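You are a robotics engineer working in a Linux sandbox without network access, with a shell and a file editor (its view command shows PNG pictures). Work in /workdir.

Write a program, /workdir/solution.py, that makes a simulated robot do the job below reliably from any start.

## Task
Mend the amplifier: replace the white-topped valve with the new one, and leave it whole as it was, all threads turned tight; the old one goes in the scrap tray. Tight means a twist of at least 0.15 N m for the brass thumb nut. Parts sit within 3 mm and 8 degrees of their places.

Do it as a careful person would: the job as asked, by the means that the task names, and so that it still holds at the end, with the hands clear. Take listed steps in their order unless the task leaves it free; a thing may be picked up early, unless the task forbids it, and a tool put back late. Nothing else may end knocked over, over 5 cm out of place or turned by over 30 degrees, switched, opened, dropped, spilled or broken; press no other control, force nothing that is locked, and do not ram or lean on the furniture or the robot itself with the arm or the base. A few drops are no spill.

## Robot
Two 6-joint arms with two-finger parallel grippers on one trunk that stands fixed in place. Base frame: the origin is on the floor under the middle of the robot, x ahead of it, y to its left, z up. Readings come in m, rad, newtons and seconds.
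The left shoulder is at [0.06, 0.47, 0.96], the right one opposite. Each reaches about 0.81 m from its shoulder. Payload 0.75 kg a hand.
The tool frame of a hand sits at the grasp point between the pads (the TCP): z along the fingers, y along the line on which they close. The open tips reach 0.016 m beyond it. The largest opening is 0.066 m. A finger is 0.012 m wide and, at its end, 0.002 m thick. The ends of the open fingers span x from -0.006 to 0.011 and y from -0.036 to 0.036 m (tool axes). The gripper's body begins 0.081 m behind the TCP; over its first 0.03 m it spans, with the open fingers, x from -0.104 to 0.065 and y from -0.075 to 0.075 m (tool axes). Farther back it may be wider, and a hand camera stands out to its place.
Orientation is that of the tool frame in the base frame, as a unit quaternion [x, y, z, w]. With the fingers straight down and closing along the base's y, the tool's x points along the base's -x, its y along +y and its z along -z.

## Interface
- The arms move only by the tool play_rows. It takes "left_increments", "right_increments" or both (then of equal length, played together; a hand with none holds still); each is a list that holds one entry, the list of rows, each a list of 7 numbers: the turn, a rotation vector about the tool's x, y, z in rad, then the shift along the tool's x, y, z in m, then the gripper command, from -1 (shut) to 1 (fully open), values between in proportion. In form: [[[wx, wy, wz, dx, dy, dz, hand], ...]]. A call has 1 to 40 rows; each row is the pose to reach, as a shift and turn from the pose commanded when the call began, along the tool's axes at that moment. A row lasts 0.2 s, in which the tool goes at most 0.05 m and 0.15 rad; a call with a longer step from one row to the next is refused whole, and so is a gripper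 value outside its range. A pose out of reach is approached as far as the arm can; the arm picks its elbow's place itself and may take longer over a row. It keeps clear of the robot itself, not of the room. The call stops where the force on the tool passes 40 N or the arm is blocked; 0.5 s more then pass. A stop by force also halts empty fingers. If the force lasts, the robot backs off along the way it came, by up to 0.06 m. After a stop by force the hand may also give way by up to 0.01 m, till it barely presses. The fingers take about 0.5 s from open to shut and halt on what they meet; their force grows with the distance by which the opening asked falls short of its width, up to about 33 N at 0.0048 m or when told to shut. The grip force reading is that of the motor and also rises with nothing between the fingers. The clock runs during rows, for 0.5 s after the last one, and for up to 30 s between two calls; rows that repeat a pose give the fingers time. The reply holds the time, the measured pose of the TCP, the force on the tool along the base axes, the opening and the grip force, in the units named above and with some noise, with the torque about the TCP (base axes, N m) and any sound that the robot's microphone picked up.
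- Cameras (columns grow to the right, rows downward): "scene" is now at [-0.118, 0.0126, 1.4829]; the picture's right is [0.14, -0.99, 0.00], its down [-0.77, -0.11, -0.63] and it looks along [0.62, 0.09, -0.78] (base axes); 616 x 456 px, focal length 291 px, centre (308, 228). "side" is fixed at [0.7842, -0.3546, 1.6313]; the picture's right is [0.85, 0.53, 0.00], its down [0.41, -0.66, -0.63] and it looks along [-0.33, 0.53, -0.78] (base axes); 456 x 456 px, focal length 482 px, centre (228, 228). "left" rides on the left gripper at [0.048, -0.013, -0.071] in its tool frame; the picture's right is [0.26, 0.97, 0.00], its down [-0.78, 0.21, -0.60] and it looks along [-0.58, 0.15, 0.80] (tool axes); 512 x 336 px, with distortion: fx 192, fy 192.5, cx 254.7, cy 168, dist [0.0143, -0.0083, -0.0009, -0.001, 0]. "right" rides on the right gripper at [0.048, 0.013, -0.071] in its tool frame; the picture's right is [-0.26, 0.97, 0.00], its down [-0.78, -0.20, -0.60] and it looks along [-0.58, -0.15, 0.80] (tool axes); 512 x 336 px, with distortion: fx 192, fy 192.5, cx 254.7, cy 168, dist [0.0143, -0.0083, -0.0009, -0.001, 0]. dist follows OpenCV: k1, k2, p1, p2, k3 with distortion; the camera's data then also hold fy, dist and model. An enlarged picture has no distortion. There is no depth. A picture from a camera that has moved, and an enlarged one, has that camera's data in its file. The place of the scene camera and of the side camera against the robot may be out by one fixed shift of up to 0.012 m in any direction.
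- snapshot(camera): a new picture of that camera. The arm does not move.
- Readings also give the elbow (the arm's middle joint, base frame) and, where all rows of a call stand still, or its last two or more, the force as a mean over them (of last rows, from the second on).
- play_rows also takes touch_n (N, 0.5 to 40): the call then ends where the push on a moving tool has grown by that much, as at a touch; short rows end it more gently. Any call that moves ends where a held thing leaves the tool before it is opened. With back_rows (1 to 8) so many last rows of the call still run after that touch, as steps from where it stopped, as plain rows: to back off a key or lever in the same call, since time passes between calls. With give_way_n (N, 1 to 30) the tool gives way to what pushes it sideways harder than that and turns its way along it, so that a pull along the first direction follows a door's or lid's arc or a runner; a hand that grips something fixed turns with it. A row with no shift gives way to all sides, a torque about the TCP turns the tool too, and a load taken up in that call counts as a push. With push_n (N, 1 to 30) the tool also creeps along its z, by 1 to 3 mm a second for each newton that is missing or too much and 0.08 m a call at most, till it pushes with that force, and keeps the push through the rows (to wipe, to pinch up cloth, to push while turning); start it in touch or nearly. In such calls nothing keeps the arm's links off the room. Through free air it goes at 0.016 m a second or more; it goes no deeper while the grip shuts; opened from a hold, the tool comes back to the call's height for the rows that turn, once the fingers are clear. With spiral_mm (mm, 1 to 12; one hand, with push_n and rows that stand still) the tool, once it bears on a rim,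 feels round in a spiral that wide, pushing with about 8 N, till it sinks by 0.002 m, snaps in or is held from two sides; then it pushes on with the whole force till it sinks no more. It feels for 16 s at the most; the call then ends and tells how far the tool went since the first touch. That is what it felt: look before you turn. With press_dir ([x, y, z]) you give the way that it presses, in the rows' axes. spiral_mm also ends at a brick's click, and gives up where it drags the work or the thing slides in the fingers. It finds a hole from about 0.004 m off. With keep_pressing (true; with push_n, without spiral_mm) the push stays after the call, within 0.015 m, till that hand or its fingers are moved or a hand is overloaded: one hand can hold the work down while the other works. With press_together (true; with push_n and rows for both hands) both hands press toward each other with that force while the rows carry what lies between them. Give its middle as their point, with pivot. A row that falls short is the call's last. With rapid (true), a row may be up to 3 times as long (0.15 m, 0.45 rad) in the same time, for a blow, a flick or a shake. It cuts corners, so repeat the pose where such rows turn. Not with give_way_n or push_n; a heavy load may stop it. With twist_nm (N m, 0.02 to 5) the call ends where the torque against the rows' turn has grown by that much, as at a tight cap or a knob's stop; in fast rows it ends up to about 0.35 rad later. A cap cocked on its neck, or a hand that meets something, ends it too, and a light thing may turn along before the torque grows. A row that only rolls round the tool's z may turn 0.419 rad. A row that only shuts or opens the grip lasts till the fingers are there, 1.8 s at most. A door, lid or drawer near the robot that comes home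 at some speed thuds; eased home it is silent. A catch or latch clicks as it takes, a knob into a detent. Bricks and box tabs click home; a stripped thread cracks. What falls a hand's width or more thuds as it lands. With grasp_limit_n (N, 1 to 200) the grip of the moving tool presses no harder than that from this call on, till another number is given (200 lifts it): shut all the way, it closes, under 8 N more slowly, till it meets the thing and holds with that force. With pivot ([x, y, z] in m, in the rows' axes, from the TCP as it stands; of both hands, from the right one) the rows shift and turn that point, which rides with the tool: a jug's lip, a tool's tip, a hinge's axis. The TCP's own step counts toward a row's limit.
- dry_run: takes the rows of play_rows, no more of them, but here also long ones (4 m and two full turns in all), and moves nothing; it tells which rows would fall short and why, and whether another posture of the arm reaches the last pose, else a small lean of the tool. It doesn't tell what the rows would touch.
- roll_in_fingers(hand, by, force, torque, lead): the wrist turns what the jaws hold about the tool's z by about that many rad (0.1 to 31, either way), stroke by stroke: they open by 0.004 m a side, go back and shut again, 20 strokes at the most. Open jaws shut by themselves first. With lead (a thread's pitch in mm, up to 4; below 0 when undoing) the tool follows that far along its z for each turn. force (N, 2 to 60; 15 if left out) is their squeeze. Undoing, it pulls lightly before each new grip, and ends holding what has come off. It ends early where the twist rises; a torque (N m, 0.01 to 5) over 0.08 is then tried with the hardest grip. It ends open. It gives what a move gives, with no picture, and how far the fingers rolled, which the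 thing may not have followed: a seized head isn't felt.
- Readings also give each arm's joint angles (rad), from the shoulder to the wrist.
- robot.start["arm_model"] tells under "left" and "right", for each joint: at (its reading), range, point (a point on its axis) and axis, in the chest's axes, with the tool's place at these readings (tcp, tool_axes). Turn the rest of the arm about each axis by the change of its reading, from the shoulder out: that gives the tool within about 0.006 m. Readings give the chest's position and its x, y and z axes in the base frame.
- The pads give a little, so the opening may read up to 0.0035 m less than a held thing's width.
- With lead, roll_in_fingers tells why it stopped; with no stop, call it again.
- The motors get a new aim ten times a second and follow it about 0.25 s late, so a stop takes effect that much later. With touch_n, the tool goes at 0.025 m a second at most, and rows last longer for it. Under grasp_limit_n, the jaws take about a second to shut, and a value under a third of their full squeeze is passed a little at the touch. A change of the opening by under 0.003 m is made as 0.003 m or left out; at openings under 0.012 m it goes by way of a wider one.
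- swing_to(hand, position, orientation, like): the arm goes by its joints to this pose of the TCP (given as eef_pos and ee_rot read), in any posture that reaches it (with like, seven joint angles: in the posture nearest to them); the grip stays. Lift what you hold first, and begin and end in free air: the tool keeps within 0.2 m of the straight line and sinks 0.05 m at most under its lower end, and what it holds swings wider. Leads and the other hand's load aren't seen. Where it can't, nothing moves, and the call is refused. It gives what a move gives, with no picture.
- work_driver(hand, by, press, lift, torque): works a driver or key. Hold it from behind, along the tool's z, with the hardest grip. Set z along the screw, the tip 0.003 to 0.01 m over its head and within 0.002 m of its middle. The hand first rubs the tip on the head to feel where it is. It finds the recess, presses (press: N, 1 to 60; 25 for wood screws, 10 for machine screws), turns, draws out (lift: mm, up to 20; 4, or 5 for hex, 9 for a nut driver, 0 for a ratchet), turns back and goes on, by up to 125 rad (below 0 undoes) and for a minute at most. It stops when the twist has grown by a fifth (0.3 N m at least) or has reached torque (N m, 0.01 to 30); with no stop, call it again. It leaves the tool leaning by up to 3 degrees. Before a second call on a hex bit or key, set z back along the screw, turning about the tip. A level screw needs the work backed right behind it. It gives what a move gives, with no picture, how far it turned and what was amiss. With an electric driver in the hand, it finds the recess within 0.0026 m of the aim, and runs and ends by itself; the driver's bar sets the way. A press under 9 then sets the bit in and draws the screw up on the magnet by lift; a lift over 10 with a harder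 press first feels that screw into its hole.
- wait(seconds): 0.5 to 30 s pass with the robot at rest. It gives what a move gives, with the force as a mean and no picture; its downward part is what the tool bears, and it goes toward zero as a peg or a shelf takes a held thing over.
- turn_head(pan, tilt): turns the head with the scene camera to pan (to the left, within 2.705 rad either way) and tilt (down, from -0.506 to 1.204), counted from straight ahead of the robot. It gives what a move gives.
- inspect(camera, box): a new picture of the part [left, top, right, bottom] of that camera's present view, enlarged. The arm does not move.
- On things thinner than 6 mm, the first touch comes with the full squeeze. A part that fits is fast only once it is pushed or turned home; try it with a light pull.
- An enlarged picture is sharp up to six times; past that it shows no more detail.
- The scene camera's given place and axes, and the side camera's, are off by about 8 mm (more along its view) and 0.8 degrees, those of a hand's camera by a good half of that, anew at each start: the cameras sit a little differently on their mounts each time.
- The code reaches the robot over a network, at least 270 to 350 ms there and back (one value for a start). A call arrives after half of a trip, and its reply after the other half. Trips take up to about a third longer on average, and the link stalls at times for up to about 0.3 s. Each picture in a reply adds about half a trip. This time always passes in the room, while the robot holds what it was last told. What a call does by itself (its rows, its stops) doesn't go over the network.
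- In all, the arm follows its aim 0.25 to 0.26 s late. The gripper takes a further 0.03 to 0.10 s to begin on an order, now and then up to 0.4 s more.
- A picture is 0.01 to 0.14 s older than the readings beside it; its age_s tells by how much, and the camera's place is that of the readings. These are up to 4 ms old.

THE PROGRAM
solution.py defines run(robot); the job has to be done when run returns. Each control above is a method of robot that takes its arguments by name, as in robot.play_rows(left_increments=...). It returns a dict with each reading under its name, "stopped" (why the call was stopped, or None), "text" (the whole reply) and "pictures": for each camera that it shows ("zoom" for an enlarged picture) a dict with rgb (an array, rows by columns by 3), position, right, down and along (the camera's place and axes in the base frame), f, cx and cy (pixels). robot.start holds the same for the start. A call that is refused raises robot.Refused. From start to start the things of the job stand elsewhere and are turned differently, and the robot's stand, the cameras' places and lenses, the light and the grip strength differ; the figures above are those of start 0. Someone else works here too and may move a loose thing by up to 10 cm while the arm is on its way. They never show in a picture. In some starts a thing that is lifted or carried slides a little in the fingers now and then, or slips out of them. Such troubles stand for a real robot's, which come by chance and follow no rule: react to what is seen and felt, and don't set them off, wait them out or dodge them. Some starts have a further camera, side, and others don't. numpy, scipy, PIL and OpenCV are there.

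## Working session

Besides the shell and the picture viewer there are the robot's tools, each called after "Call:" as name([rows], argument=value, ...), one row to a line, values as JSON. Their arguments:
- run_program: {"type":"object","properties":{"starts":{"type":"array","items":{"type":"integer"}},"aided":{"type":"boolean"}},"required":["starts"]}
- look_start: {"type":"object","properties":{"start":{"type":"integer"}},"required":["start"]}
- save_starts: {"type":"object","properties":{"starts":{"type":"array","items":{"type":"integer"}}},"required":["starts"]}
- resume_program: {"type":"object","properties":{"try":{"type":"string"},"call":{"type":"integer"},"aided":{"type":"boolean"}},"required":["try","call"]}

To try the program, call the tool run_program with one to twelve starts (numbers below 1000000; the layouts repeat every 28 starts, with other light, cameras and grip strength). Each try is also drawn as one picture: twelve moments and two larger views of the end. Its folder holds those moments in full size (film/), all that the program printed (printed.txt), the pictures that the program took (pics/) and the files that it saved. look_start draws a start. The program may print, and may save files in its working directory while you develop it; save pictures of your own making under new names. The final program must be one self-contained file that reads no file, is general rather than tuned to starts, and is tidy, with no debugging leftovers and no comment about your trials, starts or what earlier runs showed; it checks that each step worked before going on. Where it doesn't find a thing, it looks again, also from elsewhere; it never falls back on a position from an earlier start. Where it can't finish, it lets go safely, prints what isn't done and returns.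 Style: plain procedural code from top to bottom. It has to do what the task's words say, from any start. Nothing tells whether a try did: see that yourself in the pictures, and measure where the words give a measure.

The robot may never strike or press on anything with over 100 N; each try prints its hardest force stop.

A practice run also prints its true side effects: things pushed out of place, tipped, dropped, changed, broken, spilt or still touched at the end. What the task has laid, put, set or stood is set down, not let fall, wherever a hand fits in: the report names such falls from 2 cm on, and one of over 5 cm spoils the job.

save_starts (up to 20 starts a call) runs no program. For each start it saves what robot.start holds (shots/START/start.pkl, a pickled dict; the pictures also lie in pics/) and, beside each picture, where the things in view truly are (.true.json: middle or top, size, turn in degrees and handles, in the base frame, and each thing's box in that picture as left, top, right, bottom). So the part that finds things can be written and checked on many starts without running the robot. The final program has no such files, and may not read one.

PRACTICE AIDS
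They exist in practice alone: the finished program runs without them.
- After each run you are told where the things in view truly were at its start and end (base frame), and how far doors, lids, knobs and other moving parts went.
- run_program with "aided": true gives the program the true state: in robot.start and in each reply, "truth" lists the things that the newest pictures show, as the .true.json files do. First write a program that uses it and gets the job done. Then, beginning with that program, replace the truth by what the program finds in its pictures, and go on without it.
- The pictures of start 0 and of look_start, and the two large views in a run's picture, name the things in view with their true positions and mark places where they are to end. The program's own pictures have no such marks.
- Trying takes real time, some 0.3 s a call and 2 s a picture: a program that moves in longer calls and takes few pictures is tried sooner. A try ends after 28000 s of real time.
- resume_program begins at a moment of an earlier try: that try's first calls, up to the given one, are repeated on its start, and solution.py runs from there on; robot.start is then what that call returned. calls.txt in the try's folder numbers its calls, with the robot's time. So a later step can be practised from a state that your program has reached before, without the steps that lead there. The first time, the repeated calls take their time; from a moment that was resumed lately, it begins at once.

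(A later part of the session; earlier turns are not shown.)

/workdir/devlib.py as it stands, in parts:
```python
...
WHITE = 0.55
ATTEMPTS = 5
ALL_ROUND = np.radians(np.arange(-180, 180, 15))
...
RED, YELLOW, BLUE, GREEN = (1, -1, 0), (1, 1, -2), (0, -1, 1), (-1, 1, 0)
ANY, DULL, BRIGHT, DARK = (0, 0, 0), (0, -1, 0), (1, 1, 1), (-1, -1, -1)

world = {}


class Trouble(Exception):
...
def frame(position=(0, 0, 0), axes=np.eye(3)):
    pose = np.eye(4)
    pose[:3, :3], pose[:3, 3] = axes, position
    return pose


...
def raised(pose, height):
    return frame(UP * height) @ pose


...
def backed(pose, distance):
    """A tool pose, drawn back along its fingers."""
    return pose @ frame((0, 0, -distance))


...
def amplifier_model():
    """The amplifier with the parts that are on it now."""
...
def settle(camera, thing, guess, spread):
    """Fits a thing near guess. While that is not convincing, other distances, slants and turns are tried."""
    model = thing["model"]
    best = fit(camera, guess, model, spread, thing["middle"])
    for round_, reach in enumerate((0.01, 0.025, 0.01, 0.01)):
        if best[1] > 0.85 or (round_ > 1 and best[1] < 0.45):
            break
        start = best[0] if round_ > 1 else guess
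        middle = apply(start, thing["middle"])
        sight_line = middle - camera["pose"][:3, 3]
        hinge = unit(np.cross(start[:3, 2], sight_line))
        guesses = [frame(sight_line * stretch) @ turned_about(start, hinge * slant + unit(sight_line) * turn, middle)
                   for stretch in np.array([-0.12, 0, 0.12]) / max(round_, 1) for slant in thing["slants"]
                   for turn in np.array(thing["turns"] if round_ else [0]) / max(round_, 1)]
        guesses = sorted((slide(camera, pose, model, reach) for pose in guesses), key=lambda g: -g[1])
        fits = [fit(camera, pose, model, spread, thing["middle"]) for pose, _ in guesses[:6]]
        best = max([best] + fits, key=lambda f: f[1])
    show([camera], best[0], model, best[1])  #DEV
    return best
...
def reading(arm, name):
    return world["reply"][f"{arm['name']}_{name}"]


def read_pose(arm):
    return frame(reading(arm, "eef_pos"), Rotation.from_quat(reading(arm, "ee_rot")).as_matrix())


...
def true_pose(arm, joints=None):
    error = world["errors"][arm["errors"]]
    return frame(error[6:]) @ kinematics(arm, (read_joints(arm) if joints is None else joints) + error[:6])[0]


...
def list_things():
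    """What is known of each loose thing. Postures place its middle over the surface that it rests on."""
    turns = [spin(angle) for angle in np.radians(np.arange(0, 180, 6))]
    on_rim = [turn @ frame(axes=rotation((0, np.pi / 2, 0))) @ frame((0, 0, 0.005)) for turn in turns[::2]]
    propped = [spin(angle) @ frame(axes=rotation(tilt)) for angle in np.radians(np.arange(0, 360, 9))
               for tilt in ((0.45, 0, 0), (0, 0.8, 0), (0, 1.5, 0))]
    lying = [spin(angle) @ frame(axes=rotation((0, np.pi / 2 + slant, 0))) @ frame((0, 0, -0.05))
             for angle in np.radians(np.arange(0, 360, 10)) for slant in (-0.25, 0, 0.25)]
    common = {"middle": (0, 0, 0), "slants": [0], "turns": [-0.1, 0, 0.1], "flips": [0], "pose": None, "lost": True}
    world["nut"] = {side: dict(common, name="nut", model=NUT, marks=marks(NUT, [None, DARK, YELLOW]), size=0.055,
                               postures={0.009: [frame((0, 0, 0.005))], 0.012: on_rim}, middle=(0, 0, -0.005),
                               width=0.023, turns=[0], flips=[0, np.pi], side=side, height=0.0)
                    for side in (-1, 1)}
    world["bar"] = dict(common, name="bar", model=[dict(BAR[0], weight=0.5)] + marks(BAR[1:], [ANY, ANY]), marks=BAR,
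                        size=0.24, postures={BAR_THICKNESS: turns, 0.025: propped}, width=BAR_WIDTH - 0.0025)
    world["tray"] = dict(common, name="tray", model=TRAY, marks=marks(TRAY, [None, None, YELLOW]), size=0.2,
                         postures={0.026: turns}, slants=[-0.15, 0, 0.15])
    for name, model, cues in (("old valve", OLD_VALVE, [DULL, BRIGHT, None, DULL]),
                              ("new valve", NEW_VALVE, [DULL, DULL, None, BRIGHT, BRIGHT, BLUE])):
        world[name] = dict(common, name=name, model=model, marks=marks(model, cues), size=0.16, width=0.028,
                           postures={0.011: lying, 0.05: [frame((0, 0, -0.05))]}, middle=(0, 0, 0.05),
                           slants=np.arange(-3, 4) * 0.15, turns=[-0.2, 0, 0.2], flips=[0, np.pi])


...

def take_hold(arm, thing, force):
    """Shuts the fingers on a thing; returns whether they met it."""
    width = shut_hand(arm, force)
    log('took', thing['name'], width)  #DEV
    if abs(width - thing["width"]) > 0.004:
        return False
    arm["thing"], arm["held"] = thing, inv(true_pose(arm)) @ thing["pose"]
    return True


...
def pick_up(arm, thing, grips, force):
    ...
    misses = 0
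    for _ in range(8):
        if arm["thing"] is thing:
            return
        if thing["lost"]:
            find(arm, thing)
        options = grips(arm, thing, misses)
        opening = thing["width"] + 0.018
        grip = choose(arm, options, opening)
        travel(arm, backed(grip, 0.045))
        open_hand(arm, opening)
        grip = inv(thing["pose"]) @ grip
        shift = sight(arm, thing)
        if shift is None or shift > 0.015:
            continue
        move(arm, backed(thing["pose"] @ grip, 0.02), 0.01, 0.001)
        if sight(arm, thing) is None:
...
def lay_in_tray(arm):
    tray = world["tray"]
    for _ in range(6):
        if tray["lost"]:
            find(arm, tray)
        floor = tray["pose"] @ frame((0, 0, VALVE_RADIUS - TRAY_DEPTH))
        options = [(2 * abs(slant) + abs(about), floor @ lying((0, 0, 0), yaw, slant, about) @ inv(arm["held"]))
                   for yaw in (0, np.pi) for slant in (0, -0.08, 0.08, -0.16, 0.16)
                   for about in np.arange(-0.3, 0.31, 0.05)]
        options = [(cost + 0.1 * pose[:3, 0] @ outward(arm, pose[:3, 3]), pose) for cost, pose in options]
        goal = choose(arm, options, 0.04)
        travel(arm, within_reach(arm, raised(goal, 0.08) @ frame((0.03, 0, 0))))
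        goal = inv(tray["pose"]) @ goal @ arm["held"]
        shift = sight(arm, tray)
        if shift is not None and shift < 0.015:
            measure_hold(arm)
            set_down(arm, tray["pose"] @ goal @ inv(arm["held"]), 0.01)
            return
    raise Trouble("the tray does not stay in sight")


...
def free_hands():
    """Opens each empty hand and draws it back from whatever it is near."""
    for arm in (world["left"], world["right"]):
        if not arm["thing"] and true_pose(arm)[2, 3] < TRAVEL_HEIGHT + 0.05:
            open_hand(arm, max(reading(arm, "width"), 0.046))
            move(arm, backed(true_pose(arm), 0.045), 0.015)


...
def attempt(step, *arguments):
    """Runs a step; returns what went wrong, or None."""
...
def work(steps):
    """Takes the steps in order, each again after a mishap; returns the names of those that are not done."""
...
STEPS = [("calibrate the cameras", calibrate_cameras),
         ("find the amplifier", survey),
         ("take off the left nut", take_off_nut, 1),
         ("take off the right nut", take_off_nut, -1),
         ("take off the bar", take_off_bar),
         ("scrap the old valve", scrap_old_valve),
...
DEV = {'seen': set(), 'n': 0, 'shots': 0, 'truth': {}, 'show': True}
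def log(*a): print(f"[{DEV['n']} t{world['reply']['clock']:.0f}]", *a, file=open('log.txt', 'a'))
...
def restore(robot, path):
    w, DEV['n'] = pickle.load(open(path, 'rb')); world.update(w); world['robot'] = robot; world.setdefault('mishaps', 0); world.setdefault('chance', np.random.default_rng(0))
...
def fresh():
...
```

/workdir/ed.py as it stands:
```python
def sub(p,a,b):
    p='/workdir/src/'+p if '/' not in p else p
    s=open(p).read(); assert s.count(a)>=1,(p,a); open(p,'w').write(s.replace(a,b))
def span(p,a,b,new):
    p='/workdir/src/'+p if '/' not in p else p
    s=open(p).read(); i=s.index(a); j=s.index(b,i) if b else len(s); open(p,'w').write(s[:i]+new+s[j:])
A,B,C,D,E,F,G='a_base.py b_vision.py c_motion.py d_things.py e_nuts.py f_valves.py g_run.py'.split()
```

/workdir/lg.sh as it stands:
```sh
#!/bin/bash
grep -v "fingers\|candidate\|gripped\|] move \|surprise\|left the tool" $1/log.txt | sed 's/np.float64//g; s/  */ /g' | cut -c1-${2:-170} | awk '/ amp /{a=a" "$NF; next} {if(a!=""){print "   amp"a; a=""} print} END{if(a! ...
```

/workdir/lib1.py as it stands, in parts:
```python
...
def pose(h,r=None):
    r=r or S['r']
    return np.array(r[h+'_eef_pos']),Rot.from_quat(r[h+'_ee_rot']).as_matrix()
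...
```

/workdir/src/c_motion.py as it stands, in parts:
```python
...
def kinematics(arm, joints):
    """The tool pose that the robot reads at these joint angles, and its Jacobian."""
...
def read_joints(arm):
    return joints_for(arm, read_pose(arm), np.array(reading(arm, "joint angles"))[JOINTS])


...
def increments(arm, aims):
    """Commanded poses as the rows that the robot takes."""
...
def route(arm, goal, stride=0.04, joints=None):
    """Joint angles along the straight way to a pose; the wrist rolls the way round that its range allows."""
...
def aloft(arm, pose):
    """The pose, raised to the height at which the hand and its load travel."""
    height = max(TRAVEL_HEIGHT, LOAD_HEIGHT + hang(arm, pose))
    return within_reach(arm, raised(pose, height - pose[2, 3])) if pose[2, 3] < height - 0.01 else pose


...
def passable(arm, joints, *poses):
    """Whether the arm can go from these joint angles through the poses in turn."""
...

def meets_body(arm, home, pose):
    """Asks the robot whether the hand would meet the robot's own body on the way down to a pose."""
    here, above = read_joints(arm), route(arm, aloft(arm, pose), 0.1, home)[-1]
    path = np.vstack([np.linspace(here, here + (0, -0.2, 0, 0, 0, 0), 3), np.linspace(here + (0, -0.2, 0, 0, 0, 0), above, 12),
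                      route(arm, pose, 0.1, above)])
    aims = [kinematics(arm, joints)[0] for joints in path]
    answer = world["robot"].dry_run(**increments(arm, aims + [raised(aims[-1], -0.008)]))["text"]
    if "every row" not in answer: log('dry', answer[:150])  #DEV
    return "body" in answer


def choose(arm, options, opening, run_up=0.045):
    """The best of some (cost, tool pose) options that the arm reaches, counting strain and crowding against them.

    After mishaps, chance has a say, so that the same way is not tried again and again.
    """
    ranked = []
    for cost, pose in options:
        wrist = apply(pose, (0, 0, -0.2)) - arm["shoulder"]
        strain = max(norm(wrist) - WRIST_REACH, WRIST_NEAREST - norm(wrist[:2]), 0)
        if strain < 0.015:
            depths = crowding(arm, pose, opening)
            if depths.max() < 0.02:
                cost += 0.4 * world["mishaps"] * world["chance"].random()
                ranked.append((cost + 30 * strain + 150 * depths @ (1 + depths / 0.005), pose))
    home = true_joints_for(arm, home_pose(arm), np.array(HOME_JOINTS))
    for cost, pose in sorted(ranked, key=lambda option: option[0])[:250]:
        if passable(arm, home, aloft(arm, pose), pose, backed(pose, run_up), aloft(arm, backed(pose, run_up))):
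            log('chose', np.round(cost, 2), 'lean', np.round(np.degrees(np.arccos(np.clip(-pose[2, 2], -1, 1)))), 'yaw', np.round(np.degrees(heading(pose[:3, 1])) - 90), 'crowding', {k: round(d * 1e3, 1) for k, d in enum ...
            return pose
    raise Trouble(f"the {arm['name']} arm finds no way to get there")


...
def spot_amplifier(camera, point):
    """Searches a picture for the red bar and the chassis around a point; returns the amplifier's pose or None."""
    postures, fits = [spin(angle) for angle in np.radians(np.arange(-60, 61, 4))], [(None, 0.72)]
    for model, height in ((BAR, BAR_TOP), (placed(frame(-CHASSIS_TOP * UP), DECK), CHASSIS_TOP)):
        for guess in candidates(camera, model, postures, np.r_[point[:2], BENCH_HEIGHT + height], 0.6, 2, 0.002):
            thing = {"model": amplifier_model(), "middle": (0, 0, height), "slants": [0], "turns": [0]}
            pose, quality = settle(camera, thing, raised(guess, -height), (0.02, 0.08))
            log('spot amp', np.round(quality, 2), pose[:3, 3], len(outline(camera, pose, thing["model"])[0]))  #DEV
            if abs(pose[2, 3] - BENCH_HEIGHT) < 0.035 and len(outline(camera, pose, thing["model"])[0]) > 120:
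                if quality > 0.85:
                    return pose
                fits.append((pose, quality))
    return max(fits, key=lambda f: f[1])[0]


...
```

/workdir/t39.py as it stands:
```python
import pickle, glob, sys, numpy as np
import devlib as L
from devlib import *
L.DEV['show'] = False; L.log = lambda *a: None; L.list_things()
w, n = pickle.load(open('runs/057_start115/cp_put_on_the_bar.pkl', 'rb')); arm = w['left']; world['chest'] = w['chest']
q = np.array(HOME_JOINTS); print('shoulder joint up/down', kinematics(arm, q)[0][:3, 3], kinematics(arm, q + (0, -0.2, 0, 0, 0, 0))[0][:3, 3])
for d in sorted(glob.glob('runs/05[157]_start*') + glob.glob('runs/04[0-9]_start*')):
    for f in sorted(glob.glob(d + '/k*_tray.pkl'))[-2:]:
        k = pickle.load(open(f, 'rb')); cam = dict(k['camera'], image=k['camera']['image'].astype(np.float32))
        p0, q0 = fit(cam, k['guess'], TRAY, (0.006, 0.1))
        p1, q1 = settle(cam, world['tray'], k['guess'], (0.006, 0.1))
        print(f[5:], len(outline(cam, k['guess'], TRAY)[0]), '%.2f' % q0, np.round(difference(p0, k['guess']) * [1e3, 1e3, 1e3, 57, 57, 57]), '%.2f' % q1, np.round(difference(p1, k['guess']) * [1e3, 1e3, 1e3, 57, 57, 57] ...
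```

```bash
cd /workdir; cat runs/059*/log.txt | cut -c1-900 | head -40
```

```text
[2 t2] multi 18 "left hand would fall short: row 16, 17, 18 (row 16: the arm would meet the robot's body; short by 0.005 m and 0.0 rad; no clear posture reaches the last pose from here; it does with the tool turned by [0.0, 0.524, -0.017] rad about the base axes)" {'stopped': None, 'left hand would fall short': "row 16, 17, 18 (row 16: the arm would meet the robot's body; short by 0.005 m and 0.0 rad; no clear posture reaches the last pose from here; it does with the tool turned by [0.0, 0.524, -0.017] rad about the base axes)"}
[3 t2] mid 28 "left hand would fall short: row 16, 17, 18, 19, 20, 21 (row 16: the arm would meet the robot's body; short by 0.005 m and 0.0 rad; another posture of the arm reaches the last pose)" {'stopped': None, 'left hand would fall short': "row 16, 17, 18, 19, 20, 21 (row 16: the arm would meet the robot's body; short by 0.005 m and 0.0 rad; another posture of the arm reaches the last pose)"}
[4 t2] mid2 21 "left hand would fall short: row 16, 17, 18, 19, 20 (row 16: the arm would meet the robot's body; short by 0.005 m and 0.0 rad; another posture of the arm reaches the last pose)" {'stopped': None, 'left hand would fall short': "row 16, 17, 18, 19, 20 (row 16: the arm would meet the robot's body; short by 0.005 m and 0.0 rad; another posture of the arm reaches the last pose)"}
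[5 t2] long 'left hand would fall short: row 1, 2 (row 1: joint 6 at its end (1 is at the shoulder); short by 0.028 m and 0.995 rad; no clear posture reaches the last pose from here; it does with the tool turned by [0.0, 0.524, -0.017] rad about the base axes)'
[6 t2] single 'left hand would fall short: row 1 (row 1: joint 6 at its end (1 is at the shoulder); short by 0.102 m and 1.187 rad; no clear posture reaches the last pose from here; it does with the tool turned by [0.0, 0.524, -0.017] rad about the base axes)'
[7 t2] long 'left hand would fall short: row 1, 2 (row 1: joint 6 at its end (1 is at the shoulder); short by 0.028 m and 0.995 rad; another posture of the arm reaches the last pose)'
[8 t2] single 'left hand would fall short: row 1 (row 1: joint 6 at its end (1 is at the shoulder); short by 0.058 m and 1.065 rad; another posture of the arm reaches the last pose)'
```

```bash
cd /workdir; cat > ed60.py <<'EOF'
from ed import *
span(C, 'def meets_body(', 'def choose(', '''def meets_body(arm, home, pose):
    """Asks the robot whether the hand would meet the robot's own body at a pose or a little below it."""
    above = route(arm, aloft(arm, pose), 0.1, home)[-1]
    path = np.vstack([np.linspace(read_joints(arm), above, 12), route(arm, pose, 0.1, above)])
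    aims = [kinematics(arm, joints)[0] for joints in path]
    answer = world["robot"].dry_run(**increments(arm, aims + [raised(aims[-1], -0.008)]))["text"]
    if "every row" not in answer: log('dry', len(aims) + 1, answer[:150])  #DEV
    return "body" in answer and f" {len(aims) + 1} (" in answer


''')
sub(C, '''        if passable(arm, home, aloft(arm, pose), pose, backed(pose, run_up), aloft(arm, backed(pose, run_up))):
''', '''        stations = (aloft(arm, pose), pose, backed(pose, run_up), aloft(arm, backed(pose, run_up)))
        if passable(arm, home, *stations) and not (pose[2, 2] > -0.9 and meets_body(arm, home, pose)):
''')
sub(A, 'ATTEMPTS = 5', 'ATTEMPTS = 7')
sub(B, '''                   for stretch in np.array([-0.12, 0, 0.12]) / max(round_, 1) for slant in thing["slants"]''',
       '''                   for stretch in np.array(thing["stretches"]) / max(round_, 1) for slant in thing["slants"]''')
sub(C, '''            thing = {"model": amplifier_model(), "middle": (0, 0, height), "slants": [0], "turns": [0]}
''', '''            thing = dict(GUESSES, model=amplifier_model(), middle=(0, 0, height), turns=[0])
''')
sub(D, '''    common = {"middle": (0, 0, 0), "slants": [0], "turns": [-0.1, 0, 0.1], "flips": [0], "pose": None, "lost": True}
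''', '''    common = dict(GUESSES, middle=(0, 0, 0), pose=None, lost=True)
''')
sub(D, '''postures={0.026: turns}, slants=[-0.15, 0, 0.15])''', '''postures={0.026: turns}, stretches=[0], slants=[-0.15, 0, 0.15])''')
sub(A, '''ANY, DULL, BRIGHT, DARK = (0, 0, 0), (0, -1, 0), (1, 1, 1), (-1, -1, -1)
''', '''ANY, DULL, BRIGHT, DARK = (0, 0, 0), (0, -1, 0), (1, 1, 1), (-1, -1, -1)

# What is tried when a thing does not fit where it is expected: its distance stretched, or itself turned.
GUESSES = {"stretches": [-0.12, 0, 0.12], "slants": [0], "turns": [-0.1, 0, 0.1], "flips": [0]}
''')
sub(D, '''def take_hold(arm, thing, force):''', '''def choose_at(arm, thing, options, opening):
    """Chooses among poses at a loose thing; if there is no way, the thing will be searched for anew."""
    try:
        return choose(arm, options, opening)
    except Trouble:
        thing["lost"] = True
        raise


def take_hold(arm, thing, force):''')
sub(D, 'grip = choose(arm, options, opening)', 'grip = choose_at(arm, thing, options, opening)')
sub(F, 'goal = choose(arm, options, 0.04)', 'goal = choose_at(arm, tray, options, 0.04)')
EOF
python3 ed60.py; python3 build.py lib; grep -n "def meets_body" -A10 src/c_motion.py | head -14; python3 t39.py 2>&1 | awk '{print}' | grep -v "z 0.04[0-7]\|z 0.039" | head -20
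```

```text
277:def meets_body(arm, home, pose):
278-    """Asks the robot whether the hand would meet the robot's own body at a pose or a little below it."""
279-    above = route(arm, aloft(arm, pose), 0.1, home)[-1]
280-    path = np.vstack([np.linspace(read_joints(arm), above, 12), route(arm, pose, 0.1, above)])
281-    aims = [kinematics(arm, joints)[0] for joints in path]
282-    answer = world["robot"].dry_run(**increments(arm, aims + [raised(aims[-1], -0.008)]))["text"]
283-    if "every row" not in answer: log('dry', len(aims) + 1, answer[:150])  #DEV
284-    return "body" in answer and f" {len(aims) + 1} (" in answer
285-
286-
287-def choose(arm, options, opening, run_up=0.045):
shoulder joint up/down [0.3106 0.2117 0.9924] [0.3012 0.2215 1.0633]
```

```bash
cd /workdir; grep -n "CHECKPOINT" runs/057_start105/log.txt | cut -c1-100; grep -n "CHECKPOINT" runs/057_start115/log.txt | cut -c1-100; sed -n 375,395p runs/056_start115/calls.txt | cut -c1-200; cat runs/056_start115/printed.txt; sed -n '/^def restore/,/^def /p;/^def fresh/,/^def /p' dev*.py | head -50
```

```text
6:[8 t9] CHECKPOINT calibrate_the_cameras
19:[16 t26] CHECKPOINT find_the_amplifier
42:[80 t159] CHECKPOINT take_off_the_left_nut
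88:[248 t536] CHECKPOINT take_off_the_right_nut
107:[279 t577] CHECKPOINT barheld
110:[292 t601] CHECKPOINT take_off_the_bar
137:[326 t656] CHECKPOINT pulled
148:[343 t699] CHECKPOINT oldright
5:[6 t6] CHECKPOINT calibrate_the_cameras
18:[14 t21] CHECKPOINT find_the_amplifier
41:[75 t149] CHECKPOINT take_off_the_left_nut
64:[138 t281] CHECKPOINT take_off_the_right_nut
83:[165 t315] CHECKPOINT barheld
86:[177 t336] CHECKPOINT take_off_the_bar
112:[206 t377] CHECKPOINT pulled
123:[223 t415] CHECKPOINT oldright
132:[242 t440] CHECKPOINT scrap_the_old_valve
150:[272 t510] CHECKPOINT newright
161:[291 t556] CHECKPOINT newleft
183:[324 t600] CHECKPOINT fit_the_new_valve
202:[365 t657] CHECKPOINT put_on_the_bar
223:[409 t724] CHECKPOINT started-1
230:[442 t802] CHECKPOINT rundown-1
244:[516 t902] CHECKPOINT put_on_the_right_nut
265:[553 t961] CHECKPOINT started1
272:[584 t1036] CHECKPOINT rundown1
284:[639 t1109] CHECKPOINT put_on_the_left_nut
291:[646 t1118] CHECKPOINT rundown-1
299:[664 t1143] CHECKPOINT go_over_the_right_nut_again
306:[671 t1152] CHECKPOINT rundown1
314:[688 t1175] CHECKPOINT go_over_the_left_nut_again
375 663.7 s play_rows
376 664.0 s inspect
377 666.6 s play_rows
378 666.9 s inspect
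379 669.0 s play_rows
380 670.2 s play_rows
381 671.4 s play_rows
382 672.6 s play_rows
383 673.8 s play_rows
384 675.0 s play_rows
385 676.9 s play_rows
386 678.7 s play_rows
387 679.0 s inspect
388 682.4 s play_rows
389 683.8 s play_rows
390 685.4 s play_rows
391 686.8 s play_rows
392 689.0 s play_rows
393 689.3 s inspect
394 691.8 s inspect
395 694.0 s play_rows
put on the right nut: the nut slipped out of the fingers
put on the right nut: the left arm was stopped: out of reach
put on the right nut: the left arm was stopped: out of reach
put on the right nut: the left arm was stopped: out of reach
put on the right nut: the left arm was stopped: out of reach
Not done: put on the right nut, put on the left nut, go over the right nut again, go over the left nut again
def restore(robot, path):
    w, DEV['n'] = pickle.load(open(path, 'rb')); world.update(w); world['robot'] = robot; world.setdefault('mishaps', 0); world.setdefault('chance', np.random.default_rng(0))
class Counted:
    def __init__(s, r): s.r = r; s.start = r.start; s.Refused = r.Refused
    def __getattr__(s, k):
        f = getattr(s.r, k)
        def g(**kw):
            out = f(**kw); DEV['n'] += 1; return out
        return g

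def side_view(side):
def fresh():
    old = {k: world[k] for k in ('nut', 'bar', 'tray', 'old valve', 'new valve')}
    list_things()
    for k, o in old.items():
        for a, b in ([(o[s], world['nut'][s]) for s in (-1, 1)] if k == 'nut' else [(o, world[k])]):
            b.update({x: a[x] for x in ('pose', 'lost', 'height') if x in a})
            for arm in (world['left'], world['right']):
                if arm['thing'] is a: arm['thing'] = b

def true_yaw(side):
def restore(robot, path):
    w, DEV['n'] = pickle.load(open(path, 'rb')); world.update(w); world['robot'] = robot; world.setdefault('mishaps', 0); world.setdefault('chance', np.random.default_rng(0))
class Counted:
    def __init__(s, r): s.r = r; s.start = r.start; s.Refused = r.Refused
    def __getattr__(s, k):
        f = getattr(s.r, k)
        def g(**kw):
            out = f(**kw); DEV['n'] += 1; return out
        return g

def side_view(side):
def fresh():
    old = {k: world[k] for k in ('nut', 'bar', 'tray', 'old valve', 'new valve')}
    list_things()
    for k, o in old.items():
        for a, b in ([(o[s], world['nut'][s]) for s in (-1, 1)] if k == 'nut' else [(o, world[k])]):
            b.update({x: a[x] for x in ('pose', 'lost', 'height') if x in a})
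            for arm in (world['left'], world['right']):
                if arm['thing'] is a: arm['thing'] = b

def true_yaw(side):
```

```bash
cd /workdir; cat > e24.py <<'EOF'

def run(robot):
    restore(robot, '/workdir/runs/057_start115/cp_put_on_the_bar.pkl'); fresh()
    world['reply'] = robot.start
    arm = world['left']
    log('width', reading(arm, 'width'), true_pose(arm)[:3, 3], world['nut'][-1]['pose'][:3, 3])
    arm['grip'] = -1.0
    world['reply'] = robot.swing_to(hand='left', position=[float(v) for v in np.array(reading(arm, 'eef_pos')) + (0, 0, 0.01)], orientation=list(reading(arm, 'ee_rot')))
    arm['aim'] = read_pose(arm)
    world['nut'][-1]['lost'] = True
    free_hands()
    print(work(STEPS[8:]))
    for arm in (world["left"], world["right"]):
        for step in (empty_hand, lower_and_let_go, stand_by):
            attempt(step, arm)
EOF
python3 build.py e24.py
```

```text
(no output)
```

Call:
resume_program(try="056_start115", call=388)

```text
start 115: the program ran to its end; ended at 1412 s after 459 calls; force stops 0; side effects: none; picture: runs/060_start115/film.png
truly, at the start (base frame, m): retainer bar middle [0.33, 0.09, 0.928], turned -90.0 degrees; valve middle [0.33, 0.122, 0.882], turned -90.0 degrees; valve middle [0.503, -0.137, 0.795], turned 13.0 degrees; brass thumb nut middle [0.33, 0.175, 0.939], turned -90.0 degrees; brass thumb nut middle [0.33, 0.005, 0.939], turned -90.0 degrees; white-topped valve middle [0.33, 0.058, 0.882], turned -90.0 degrees; scrap top [0.341, -0.164, 0.796], turned 88.0 degrees; amplifier chassis middle [0.364, 0.09, 0.865], turned -90.0 degrees; scrap tray middle [0.341, -0.164, 0.807], turned 88.0 degrees; service work board middle [0.36, 0.08, 0.793], turned -90.0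 degrees; lithium cell middle [0.55, -0.28, 0.819], turned -10.0 degrees; cavity cover middle [0.653, 0.14, 0.932], turned -90.0 degrees; yellow guitar plug middle [0.559, -0.175, 0.787], turned 64.0 degrees; job sheet middle [0.35, -0.415, 0.781], its own corners [[0.265, -0.382, 0.78], [0.291, -0.484, 0.781], [0.434, -0.448, 0.78], [0.409, -0.346, 0.78]], 100% lying open
truly, at the end (base frame, m): retainer bar middle [0.33, 0.092, 0.928], turned -90.0 degrees; valve middle [0.33, 0.123, 0.882], turned -90.0 degrees; valve middle [0.329, 0.059, 0.882], turned -73.0 degrees; brass thumb nut middle [0.33, 0.176, 0.939], turned 176.0 degrees; brass thumb nut middle [0.329, 0.006, 0.939], turned 120.0 degrees; white-topped valve middle [0.338, -0.16, 0.811], turned -2.0 degrees; scrap top [0.341, -0.163, 0.796], turned 88.0 degrees; scrap tray middle [0.341, -0.163, 0.807], turned 88.0 degrees; job sheet middle [0.35, -0.415, 0.781], its own corners [[0.265, -0.382, 0.78], [0.291, -0.484, 0.781], [0.434, -0.448, 0.78], [0.409, -0.346, 0.78]], 100% lying open; amplifier chassis middle [0.363, 0.091, 0.865], turned -90.0 degrees; lithium cell middle [0.55, -0.28, 0.819], turned -10.0 degrees; lithium cell middle [0.55, -0.34, 0.819], turned 30.0 degrees; mixing cup middle [0.52, -0.45, 0.808], turned -90.0 degrees; amplifier leaflet middle [0.347, 0.627, 0.913], turned -86.0 degrees; service work board middle [0.36, 0.08, 0.793], turned -90.0 degrees; truss rod wrench middle [0.551, 0.429, 0.8], turned -8.0 degrees
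truly, parts that move: case carrying handle turns from 0 (shut) to 90 (open) degrees: 0 at the start, 0 to 0 on the way, 0 at the end
put on the right nut: the left arm was stopped: out of reach
The right nut stands firm against 0.46 N m.
The left nut stands firm against 0.49 N m.
The right nut stands firm against 0.46 N m.
The left nut stands firm against 0.43 N m.
[]
```

```bash
cd /workdir; ./lg.sh runs/060_start115 230 | grep -v "CHECKPOINT\|^   amp" | sed 's/([-0-9.]*,[-0-9.]*)//g' | head -120
```

```text
[365 t682] width 0.0 [0.3185 0.2863 0.987 ] [0.3165 0.2852 0.8046]
[368 t686] STEP put on the right nut
[369 t688] chose 0.0 lean 0.0 yaw -36.0 crowding {}
[372 t690] checked nut 0.96 [0.288 0.262 0.795]
[372 t690] chose 0.0 lean 0.0 yaw -42.0 crowding {}
[375 t697] sight nut 0.96 [-0.1 -0.1 0.2 -0.5 0.2 1.4]
[376 t697] chose 2.68 lean 45.0 yaw 0.0 crowding {}
[381 t707] sight nut 0.72 [-1.9 -2.4 0.8 -0.5 0.3 -4.1]
[383 t712] SAID left out of reach :: left hand out of reach, approached as far as the arm can: row 1 (row 1: the arm would meet the robot's body; short by 0.003 m and 0.017 rad)
[384 t713] SAID left out of reach :: left hand out of reach, approached as far as the arm can: row 1 (row 1: the arm would meet the robot's body; short by 0.008 m and 0.017 rad)
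[385 t714] SAID left out of reach :: left hand out of reach, approached as far as the arm can: row 1 (row 1: the arm would meet the robot's body; short by 0.008 m and 0.017 rad)
[386 t715] SAID left out of reach :: left hand out of reach, approached as far as the arm can: row 1 (row 1: the arm would meet the robot's body; short by 0.008 m and 0.017 rad)
[387 t716] SAID left out of reach :: left hand out of reach, approached as far as the arm can: row 1 (row 1: the arm would meet the robot's body; short by 0.005 m and 0.017 rad)
[388 t717] SAID left out of reach :: left hand out of reach, approached as far as the arm can: row 1 (row 1: the arm would meet the robot's body; short by 0.005 m and 0.017 rad)
[389 t717] sight nut 0.76 [-0.2 0.3 -0.1 0. -0. -2.5]
[390 t721] SAID left out of reach :: left hand out of reach, approached as far as the arm can: row 1 (row 1: the arm would meet the robot's body; short by 0.015 m and 0.052 rad)
[391 t722] SAID left out of reach :: left hand out of reach, approached as far as the arm can: row 1 (row 1: the arm would meet the robot's body; short by 0.014 m and 0.052 rad)
[391 t722] TROUBLE put_on_nut the left arm was stopped: out of reach
[392 t723] SAID left out of reach :: left hand out of reach, approached as far as the arm can: row 1 (row 1: the arm would meet the robot's body; short by 0.004 m and 0.0 rad)
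[393 t725] STEP put on the right nut
[394 t725] dry 16 left hand would fall short: row 15, 16 (row 15: the arm would meet the robot's body; short by 0.012 m and 0.017 rad; no clear posture reaches the last
[395 t725] chose 2.93 lean 40.0 yaw -30.0 crowding {}
[400 t734] sight nut 0.7 [ 0.1 1. -0. 0.4 0.2 3.6]
[402 t738] sight nut 0.66 [-0. -0.3 0. -0.2 -0.1 3.2]
[408 t748] lags (no touch) -0.3 -0.4 -0.1 0.0 0.1
[409 t750] took nut 0.0241
[411 t752] hold nut 0.75 [ 0. -0.1 -0.4 -0.2 -0.3 -0.1] at [ 9.4 -0. 17.3] [0.636 0.001 0.771]
[411 t752] lean on nut [-140. 1.]
[412 t752] dry 16 left hand would fall short: row 15, 16 (row 15: the arm would meet the robot's body; short by 0.027 m and 0.052 rad; no clear posture reaches the last
[413 t752] dry 16 left hand would fall short: row 15, 16 (row 15: the arm would meet the robot's body; short by 0.027 m and 0.017 rad; no clear posture reaches the last
[414 t752] dry 16 left hand would fall short: row 15, 16 (row 15: the arm would meet the robot's body; short by 0.022 m and 0.035 rad; no clear posture reaches the last
[415 t752] dry 16 left hand would fall short: row 15, 16 (row 15: the arm would meet the robot's body; short by 0.038 m and 0.017 rad; no clear posture reaches the last
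[416 t752] dry 16 left hand would fall short: row 15, 16 (row 15: the arm would meet the robot's body; short by 0.039 m and 0.052 rad; no clear posture reaches the last
[417 t752] dry 16 left hand would fall short: row 15, 16 (row 15: the arm would meet the robot's body; short by 0.026 m and 0.035 rad; no clear posture reaches the last
[418 t752] dry 16 left hand would fall short: row 15, 16 (row 15: the arm would meet the robot's body; short by 0.026 m and 0.017 rad; no clear posture reaches the last
[419 t752] dry 16 left hand would fall short: row 15, 16 (row 15: the arm would meet the robot's body; short by 0.027 m and 0.017 rad; no clear posture reaches the last
[420 t752] dry 16 left hand would fall short: row 15, 16 (row 15: the arm would meet the robot's body; short by 0.039 m and 0.052 rad; no clear posture reaches the last
[421 t752] dry 16 left hand would fall short: row 15, 16 (row 15: the arm would meet the robot's body; short by 0.038 m and 0.035 rad; no clear posture reaches the last
[422 t752] chose 6.71 lean 41.0 yaw -180.0 crowding {4: (1.3)}
[431 t777] lags -0.6 0.2 0.1 2.3 4.3 [-5.8, 5.1, 17.9]
[434 t781] chose -0.24 lean 20.0 yaw -180.0 crowding {5: (1.3)}
[439 t789] sight nut 0.76 [-1.9 3.1 -0.5 -1.1 -8.6 1.3]
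[441 t793] sight nut 0.83 [ 0.4 -0.3 0.1 -0.7 0. -0. ]
[448 t804] lags (no touch) -0.2 -0.6 0.6 0.7 0.5 0.7
[449 t805] took nut 0.0224
[451 t807] hold nut 0.86 [-1.1 0.3 -0.7 -0.5 0.1 0.8] at [11. 0.2 11.3] [ 0.979 0.004 -0.203]
[451 t807] lean on nut [-78. 1.]
[451 t807] chose 3.03 lean 12.0 yaw 0.0 crowding {}
[460 t827] lags -0.6 -1.0 -0.2 1.9 4.1 [-6.3, 5.7, 20.3]
[464 t831] chose -2.92 lean 45.0 yaw -1.0 crowding {}
[469 t839] sight nut 0.81 [-0.1 -1. -0.5 0.5 0.3 -0.2]
[471 t842] sight nut 0.77 [-0.2 0.2 0.2 1.1 -0.3 -0. ]
[477 t852] lags (no touch) -1.1 -0.7 -0.3 -0.1 -0.2
[478 t853] took nut 0.0224
[480 t855] hold nut 0.85 [-0.4 -0.9 -0.7 0.3 -0. -0.4] at [9.4 0.1 6.3] [ 0.712 0. -0.702]
[480 t855] lean on nut [-45. 1.]
[481 t855] dry 16 left hand would fall short: row 15, 16 (row 15: the arm would meet the robot's body; short by 0.029 m and 0.052 rad; no clear posture reaches the last
[482 t855] chose 1.17 lean 27.0 yaw 0.0 crowding {5: (1.8)}
[492 t875] lags -0.3 -0.1 0.8 3.2 5.1 [2.3, 2.1, 16.4]
[495 t879] chose 0.23 lean 1.0 yaw 0.0 crowding {}
[500 t887] sight nut 0.95 [ 2.5 -0.9 -1.1 0.1 18. 1.6]
[502 t890] sight nut 0.97 [-0.4 0.6 0.1 -0. 0.1 -0.6]
[511 t902] lags (no touch) 1.8 2.2 2.3 2.5 2.5
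[512 t904] took nut 0.0224
[514 t906] hold nut 0.98 [-0.4 0.8 -0.5 -0.2 -0.4 -0.1] at [5.2 0.2 7.8] [ 0.304 0.001 -0.953]
[514 t906] lean on nut [-18. 1.]
[514 t906] chose 0.05 lean 18.0 yaw 0.0 crowding {}
[523 t918] lags 0.5 0.2 0.3 0.3 2.7 5.0 [-0.1, 1.6, 17.4]
[526 t923] chose 0.26 lean 1.0 yaw 0.0 crowding {}
[531 t930] sight nut 0.95 [-0.2 -0.2 -0.4 -0. -0.2 0.2]
[533 t933] sight nut 0.94 [ 0. -0.3 0.4 -0. -0.1 -1.3]
[540 t943] lags (no touch) -1.2 -0.6 -0.2 -0.4 -0.9 -0.8
[541 t944] took nut 0.0224
[543 t946] hold nut 0.94 [-0.3 1.8 -0.2 0.5 0.1 0.8] at [4.4 0.2 4.7] [-0.026 0.01 -1. ]
[543 t946] lean on nut [1. 1.]
[549 t956] hold nut 0.87 [ 0. -0. -0.1 0. 0.1 -1.5] at [4.4 0.2 4.6] [-0.027 0.011 -1. ]
[559 t970] lags 0.0 -0.0 -0.2 0.3 2.7 4.9 7.2 [12.2, -21.7, 9.7]
[559 t970] on stud [ 0.4 -0.4 5.2]
[564 t982] comes along? 23.0 0.0
[618 t1088] free /38/5 /38/7 /38/4 /38/6 /38/9 /38/9 /38/5 /38/7 /38/8 /38/4 /38/4 /38/6 /38/6 /38/5 /38/6
[636 t1113] free /38/1 /38/7 /38/7 /38/5 /38/10 /38/6 /38/5 /38/1 /38/5 /38/10 /38/12 /38/25 /38/32 /38/20 /34/13
[647 t1130] firm /31/-2 /24/10 /20/35 /24/48 /24/49 /24/59 /27/59 /31/46
[653 t1135] sight nut 0.9 [ 0.2 -1. -1.1 0. -0.1 -1.4]
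[653 t1135] STEP put on the left nut
[653 t1135] chose 0.74 lean 7.0 yaw 0.0 crowding {5: (2.7)}
[658 t1145] sight nut 0.94 [-1.4 -1.4 -0.3 0.2 -0. 0.8]
[660 t1148] sight nut 0.95 [-0.2 0. 0.2 0. 0. -0.6]
[667 t1158] lags (no touch) 0.7 -0.1 0.6 0.5 0.4
[668 t1160] took nut 0.0224
[670 t1162] hold nut 0.89 [-0.5 -0.9 -0.4 0.4 0. 0.2] at [1.1 0.1 5.9] [-0.111 -0.001 -0.994]
[670 t1162] lean on nut [6. 0.]
[676 t1170] hold nut 0.87 [ 0. -0. 0. -0. 0.1 -0.8] at [1.1 0.1 5.9] [-0.112 0.001 -0.994]
[683 t1180] lags 0.1 0.3 -0.1 1.4 3.8 6.1 [0.1, -0.6, 15.9]
[683 t1180] on stud [ 0.1 -0.6 6.5]
[687 t1191] comes along? 24.0 0.0
[739 t1294] free /38/-2 /38/5 /38/3 /38/7 /38/2 /38/-1 /38/2 /38/1 /38/2 /38/11 /38/-1 /38/-2 /38/3 /38/6 /38/7
[757 t1320] free /34/0 /34/9 /34/1 /34/1 /34/13 /34/0 /34/11 /34/5 /34/2 /34/3 /34/8 /34/22 /34/30 /38/43 /38/20
[768 t1336] firm /34/-4 /31/4 /24/18 /20/46 /20/48 /24/55 /24/57 /31/49
[774 t1341] sight nut 0.92 [ 0.3 -0.1 -0.6 0.1 -0.2 -0.1]
[774 t1341] STEP go over the right nut again
[781 t1350] sight nut 0.89 [ 0.2 -0.4 -0.7 -0.1 -0.2 -1.9]
[792 t1368] firm /38/4 /38/20 /34/17 /27/4 /24/27 /24/61 /27/51 /34/46
[798 t1373] sight nut 0.88 [ 0.3 -1.1 -1.1 -0.1 -0.1 -0.7]
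[798 t1373] STEP go over the left nut again
[805 t1382] sight nut 0.93 [ 0.2 -0.2 -0.8 0.1 -0.1 0. ]
[816 t1401] firm /38/0 /38/19 /34/13 /31/4 /20/10 /24/44 /27/50 /31/43
[822 t1406] sight nut 0.93 [ 0.3 -0.1 -0.8 0.2 -0.2 1. ]
```

```bash
cd /workdir; cat > ed61.py <<'EOF'
from ed import *
sub(C, '''    """Asks the robot whether the hand would meet the robot's own body at a pose or a little below it."""''',
       '''    """Asks the robot whether the hand would meet the robot's own body at a pose, or come too near it."""''')
sub(C, '''    aims = [kinematics(arm, joints)[0] for joints in path]
    answer = world["robot"].dry_run(**increments(arm, aims + [raised(aims[-1], -0.008)]))["text"]
    if "every row" not in answer: log('dry', len(aims) + 1, answer[:150])  #DEV
    return "body" in answer and f" {len(aims) + 1} (" in answer
''', '''    aims = [kinematics(arm, joints)[0] for joints in path]
    aims.append(frame((-0.015, 0, -0.012)) @ aims[-1])
    answer = world["robot"].dry_run(**increments(arm, aims))["text"]
    if "every row" not in answer: log('dry', len(aims), answer[:150])  #DEV
    return "body" in answer and f" {len(aims)} (" in answer
''')
EOF
python3 ed61.py
cat > e25.py <<'EOF'

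def run(robot):
    restore(robot, '/workdir/runs/057_start105/cp_oldright.pkl'); fresh()
    print(work(STEPS[5:7]))
EOF
python3 build.py e25.py
```

```text
(no output)
```

Call:
resume_program(try="057_start105", call=343)

```text
start 105: the program ran to its end; ended at 914 s after 105 calls; force stops 0; side effects: none; picture: runs/061_start105/film.png
truly, at the start (base frame, m): retainer bar middle [0.43, 0.09, 0.928], turned -90.0 degrees; valve middle [0.43, 0.122, 0.882], turned -90.0 degrees; valve middle [0.572, -0.16, 0.806], turned -36.0 degrees; brass thumb nut middle [0.43, 0.175, 0.939], turned -90.0 degrees; brass thumb nut middle [0.43, 0.005, 0.939], turned -90.0 degrees; white-topped valve middle [0.43, 0.058, 0.882], turned -90.0 degrees; scrap top [0.379, -0.098, 0.796], turned 6.0 degrees; scrap tray middle [0.379, -0.098, 0.807], turned 6.0 degrees; amplifier chassis middle [0.464, 0.09, 0.865], turned -90.0 degrees; service work board middle [0.46, 0.08, 0.793], turned -90.0 degrees
truly, at the end (base frame, m): retainer bar middle [0.473, 0.289, 0.81], turned 0.0 degrees; valve middle [0.43, 0.122, 0.882], turned -90.0 degrees; valve middle [0.43, 0.058, 0.882], turned -168.0 degrees; brass thumb nut middle [0.523, 0.288, 0.799], turned -159.0 degrees; brass thumb nut middle [0.416, 0.287, 0.799], turned -68.0 degrees; white-topped valve middle [0.381, -0.099, 0.811], turned -84.0 degrees; scrap top [0.379, -0.097, 0.796], turned 6.0 degrees; amplifier chassis middle [0.464, 0.09, 0.865], turned -90.0 degrees; service work board middle [0.46, 0.08, 0.793], turned -90.0 degrees; scrap tray middle [0.379, -0.097, 0.807], turned 6.0 degrees; cavity cover middle [0.753, 0.14, 0.932], turned -90.0 degrees; job sheet middle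 [0.45, -0.415, 0.781], its own corners [[0.366, -0.382, 0.78], [0.391, -0.484, 0.781], [0.534, -0.448, 0.78], [0.509, -0.346, 0.78]], 100% lying open; yellow guitar plug middle [0.659, -0.175, 0.787], turned 62.0 degrees; lithium cell middle [0.65, -0.28, 0.819], turned -10.0 degrees; truss rod wrench middle [0.651, 0.429, 0.8], turned -8.0 degrees
truly, parts that move: case carrying handle turns from 0 (shut) to 90 (open) degrees: 0 at the start, 0 to 0 on the way, 0 at the end; guitar tone knob turns from 0 (shut) to 300 (open) degrees: 300 at the start, 300 to 300 on the way, 300 at the end; guitar blend knob turns from 0 (shut) to 300 (open) degrees: 300 at the start, 300 to 300 on the way, 300 at the end
[]
```

```bash
cd /workdir; python3 build.py final; python3 -m pyflakes solution.py 2>&1 | head; awk 'length>120' solution.py | head; grep -n "DEV\|log(\|keep(\|checkpoint\|open(" solution.py | head; wc solution.py; python3 -c "import solution"; cp solution.py final_062.py; rm -rf src_062; cp -r src src_062; python3 -c "print([ (s, s%28) for s in range(120,180,5)])"
```

```text
python3.13: No module named pyflakes
 1936 10904 88518 solution.py
[(120, 8), (125, 13), (130, 18), (135, 23), (140, 0), (145, 5), (150, 10), (155, 15), (160, 20), (165, 25), (170, 2), (175, 7)]
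```

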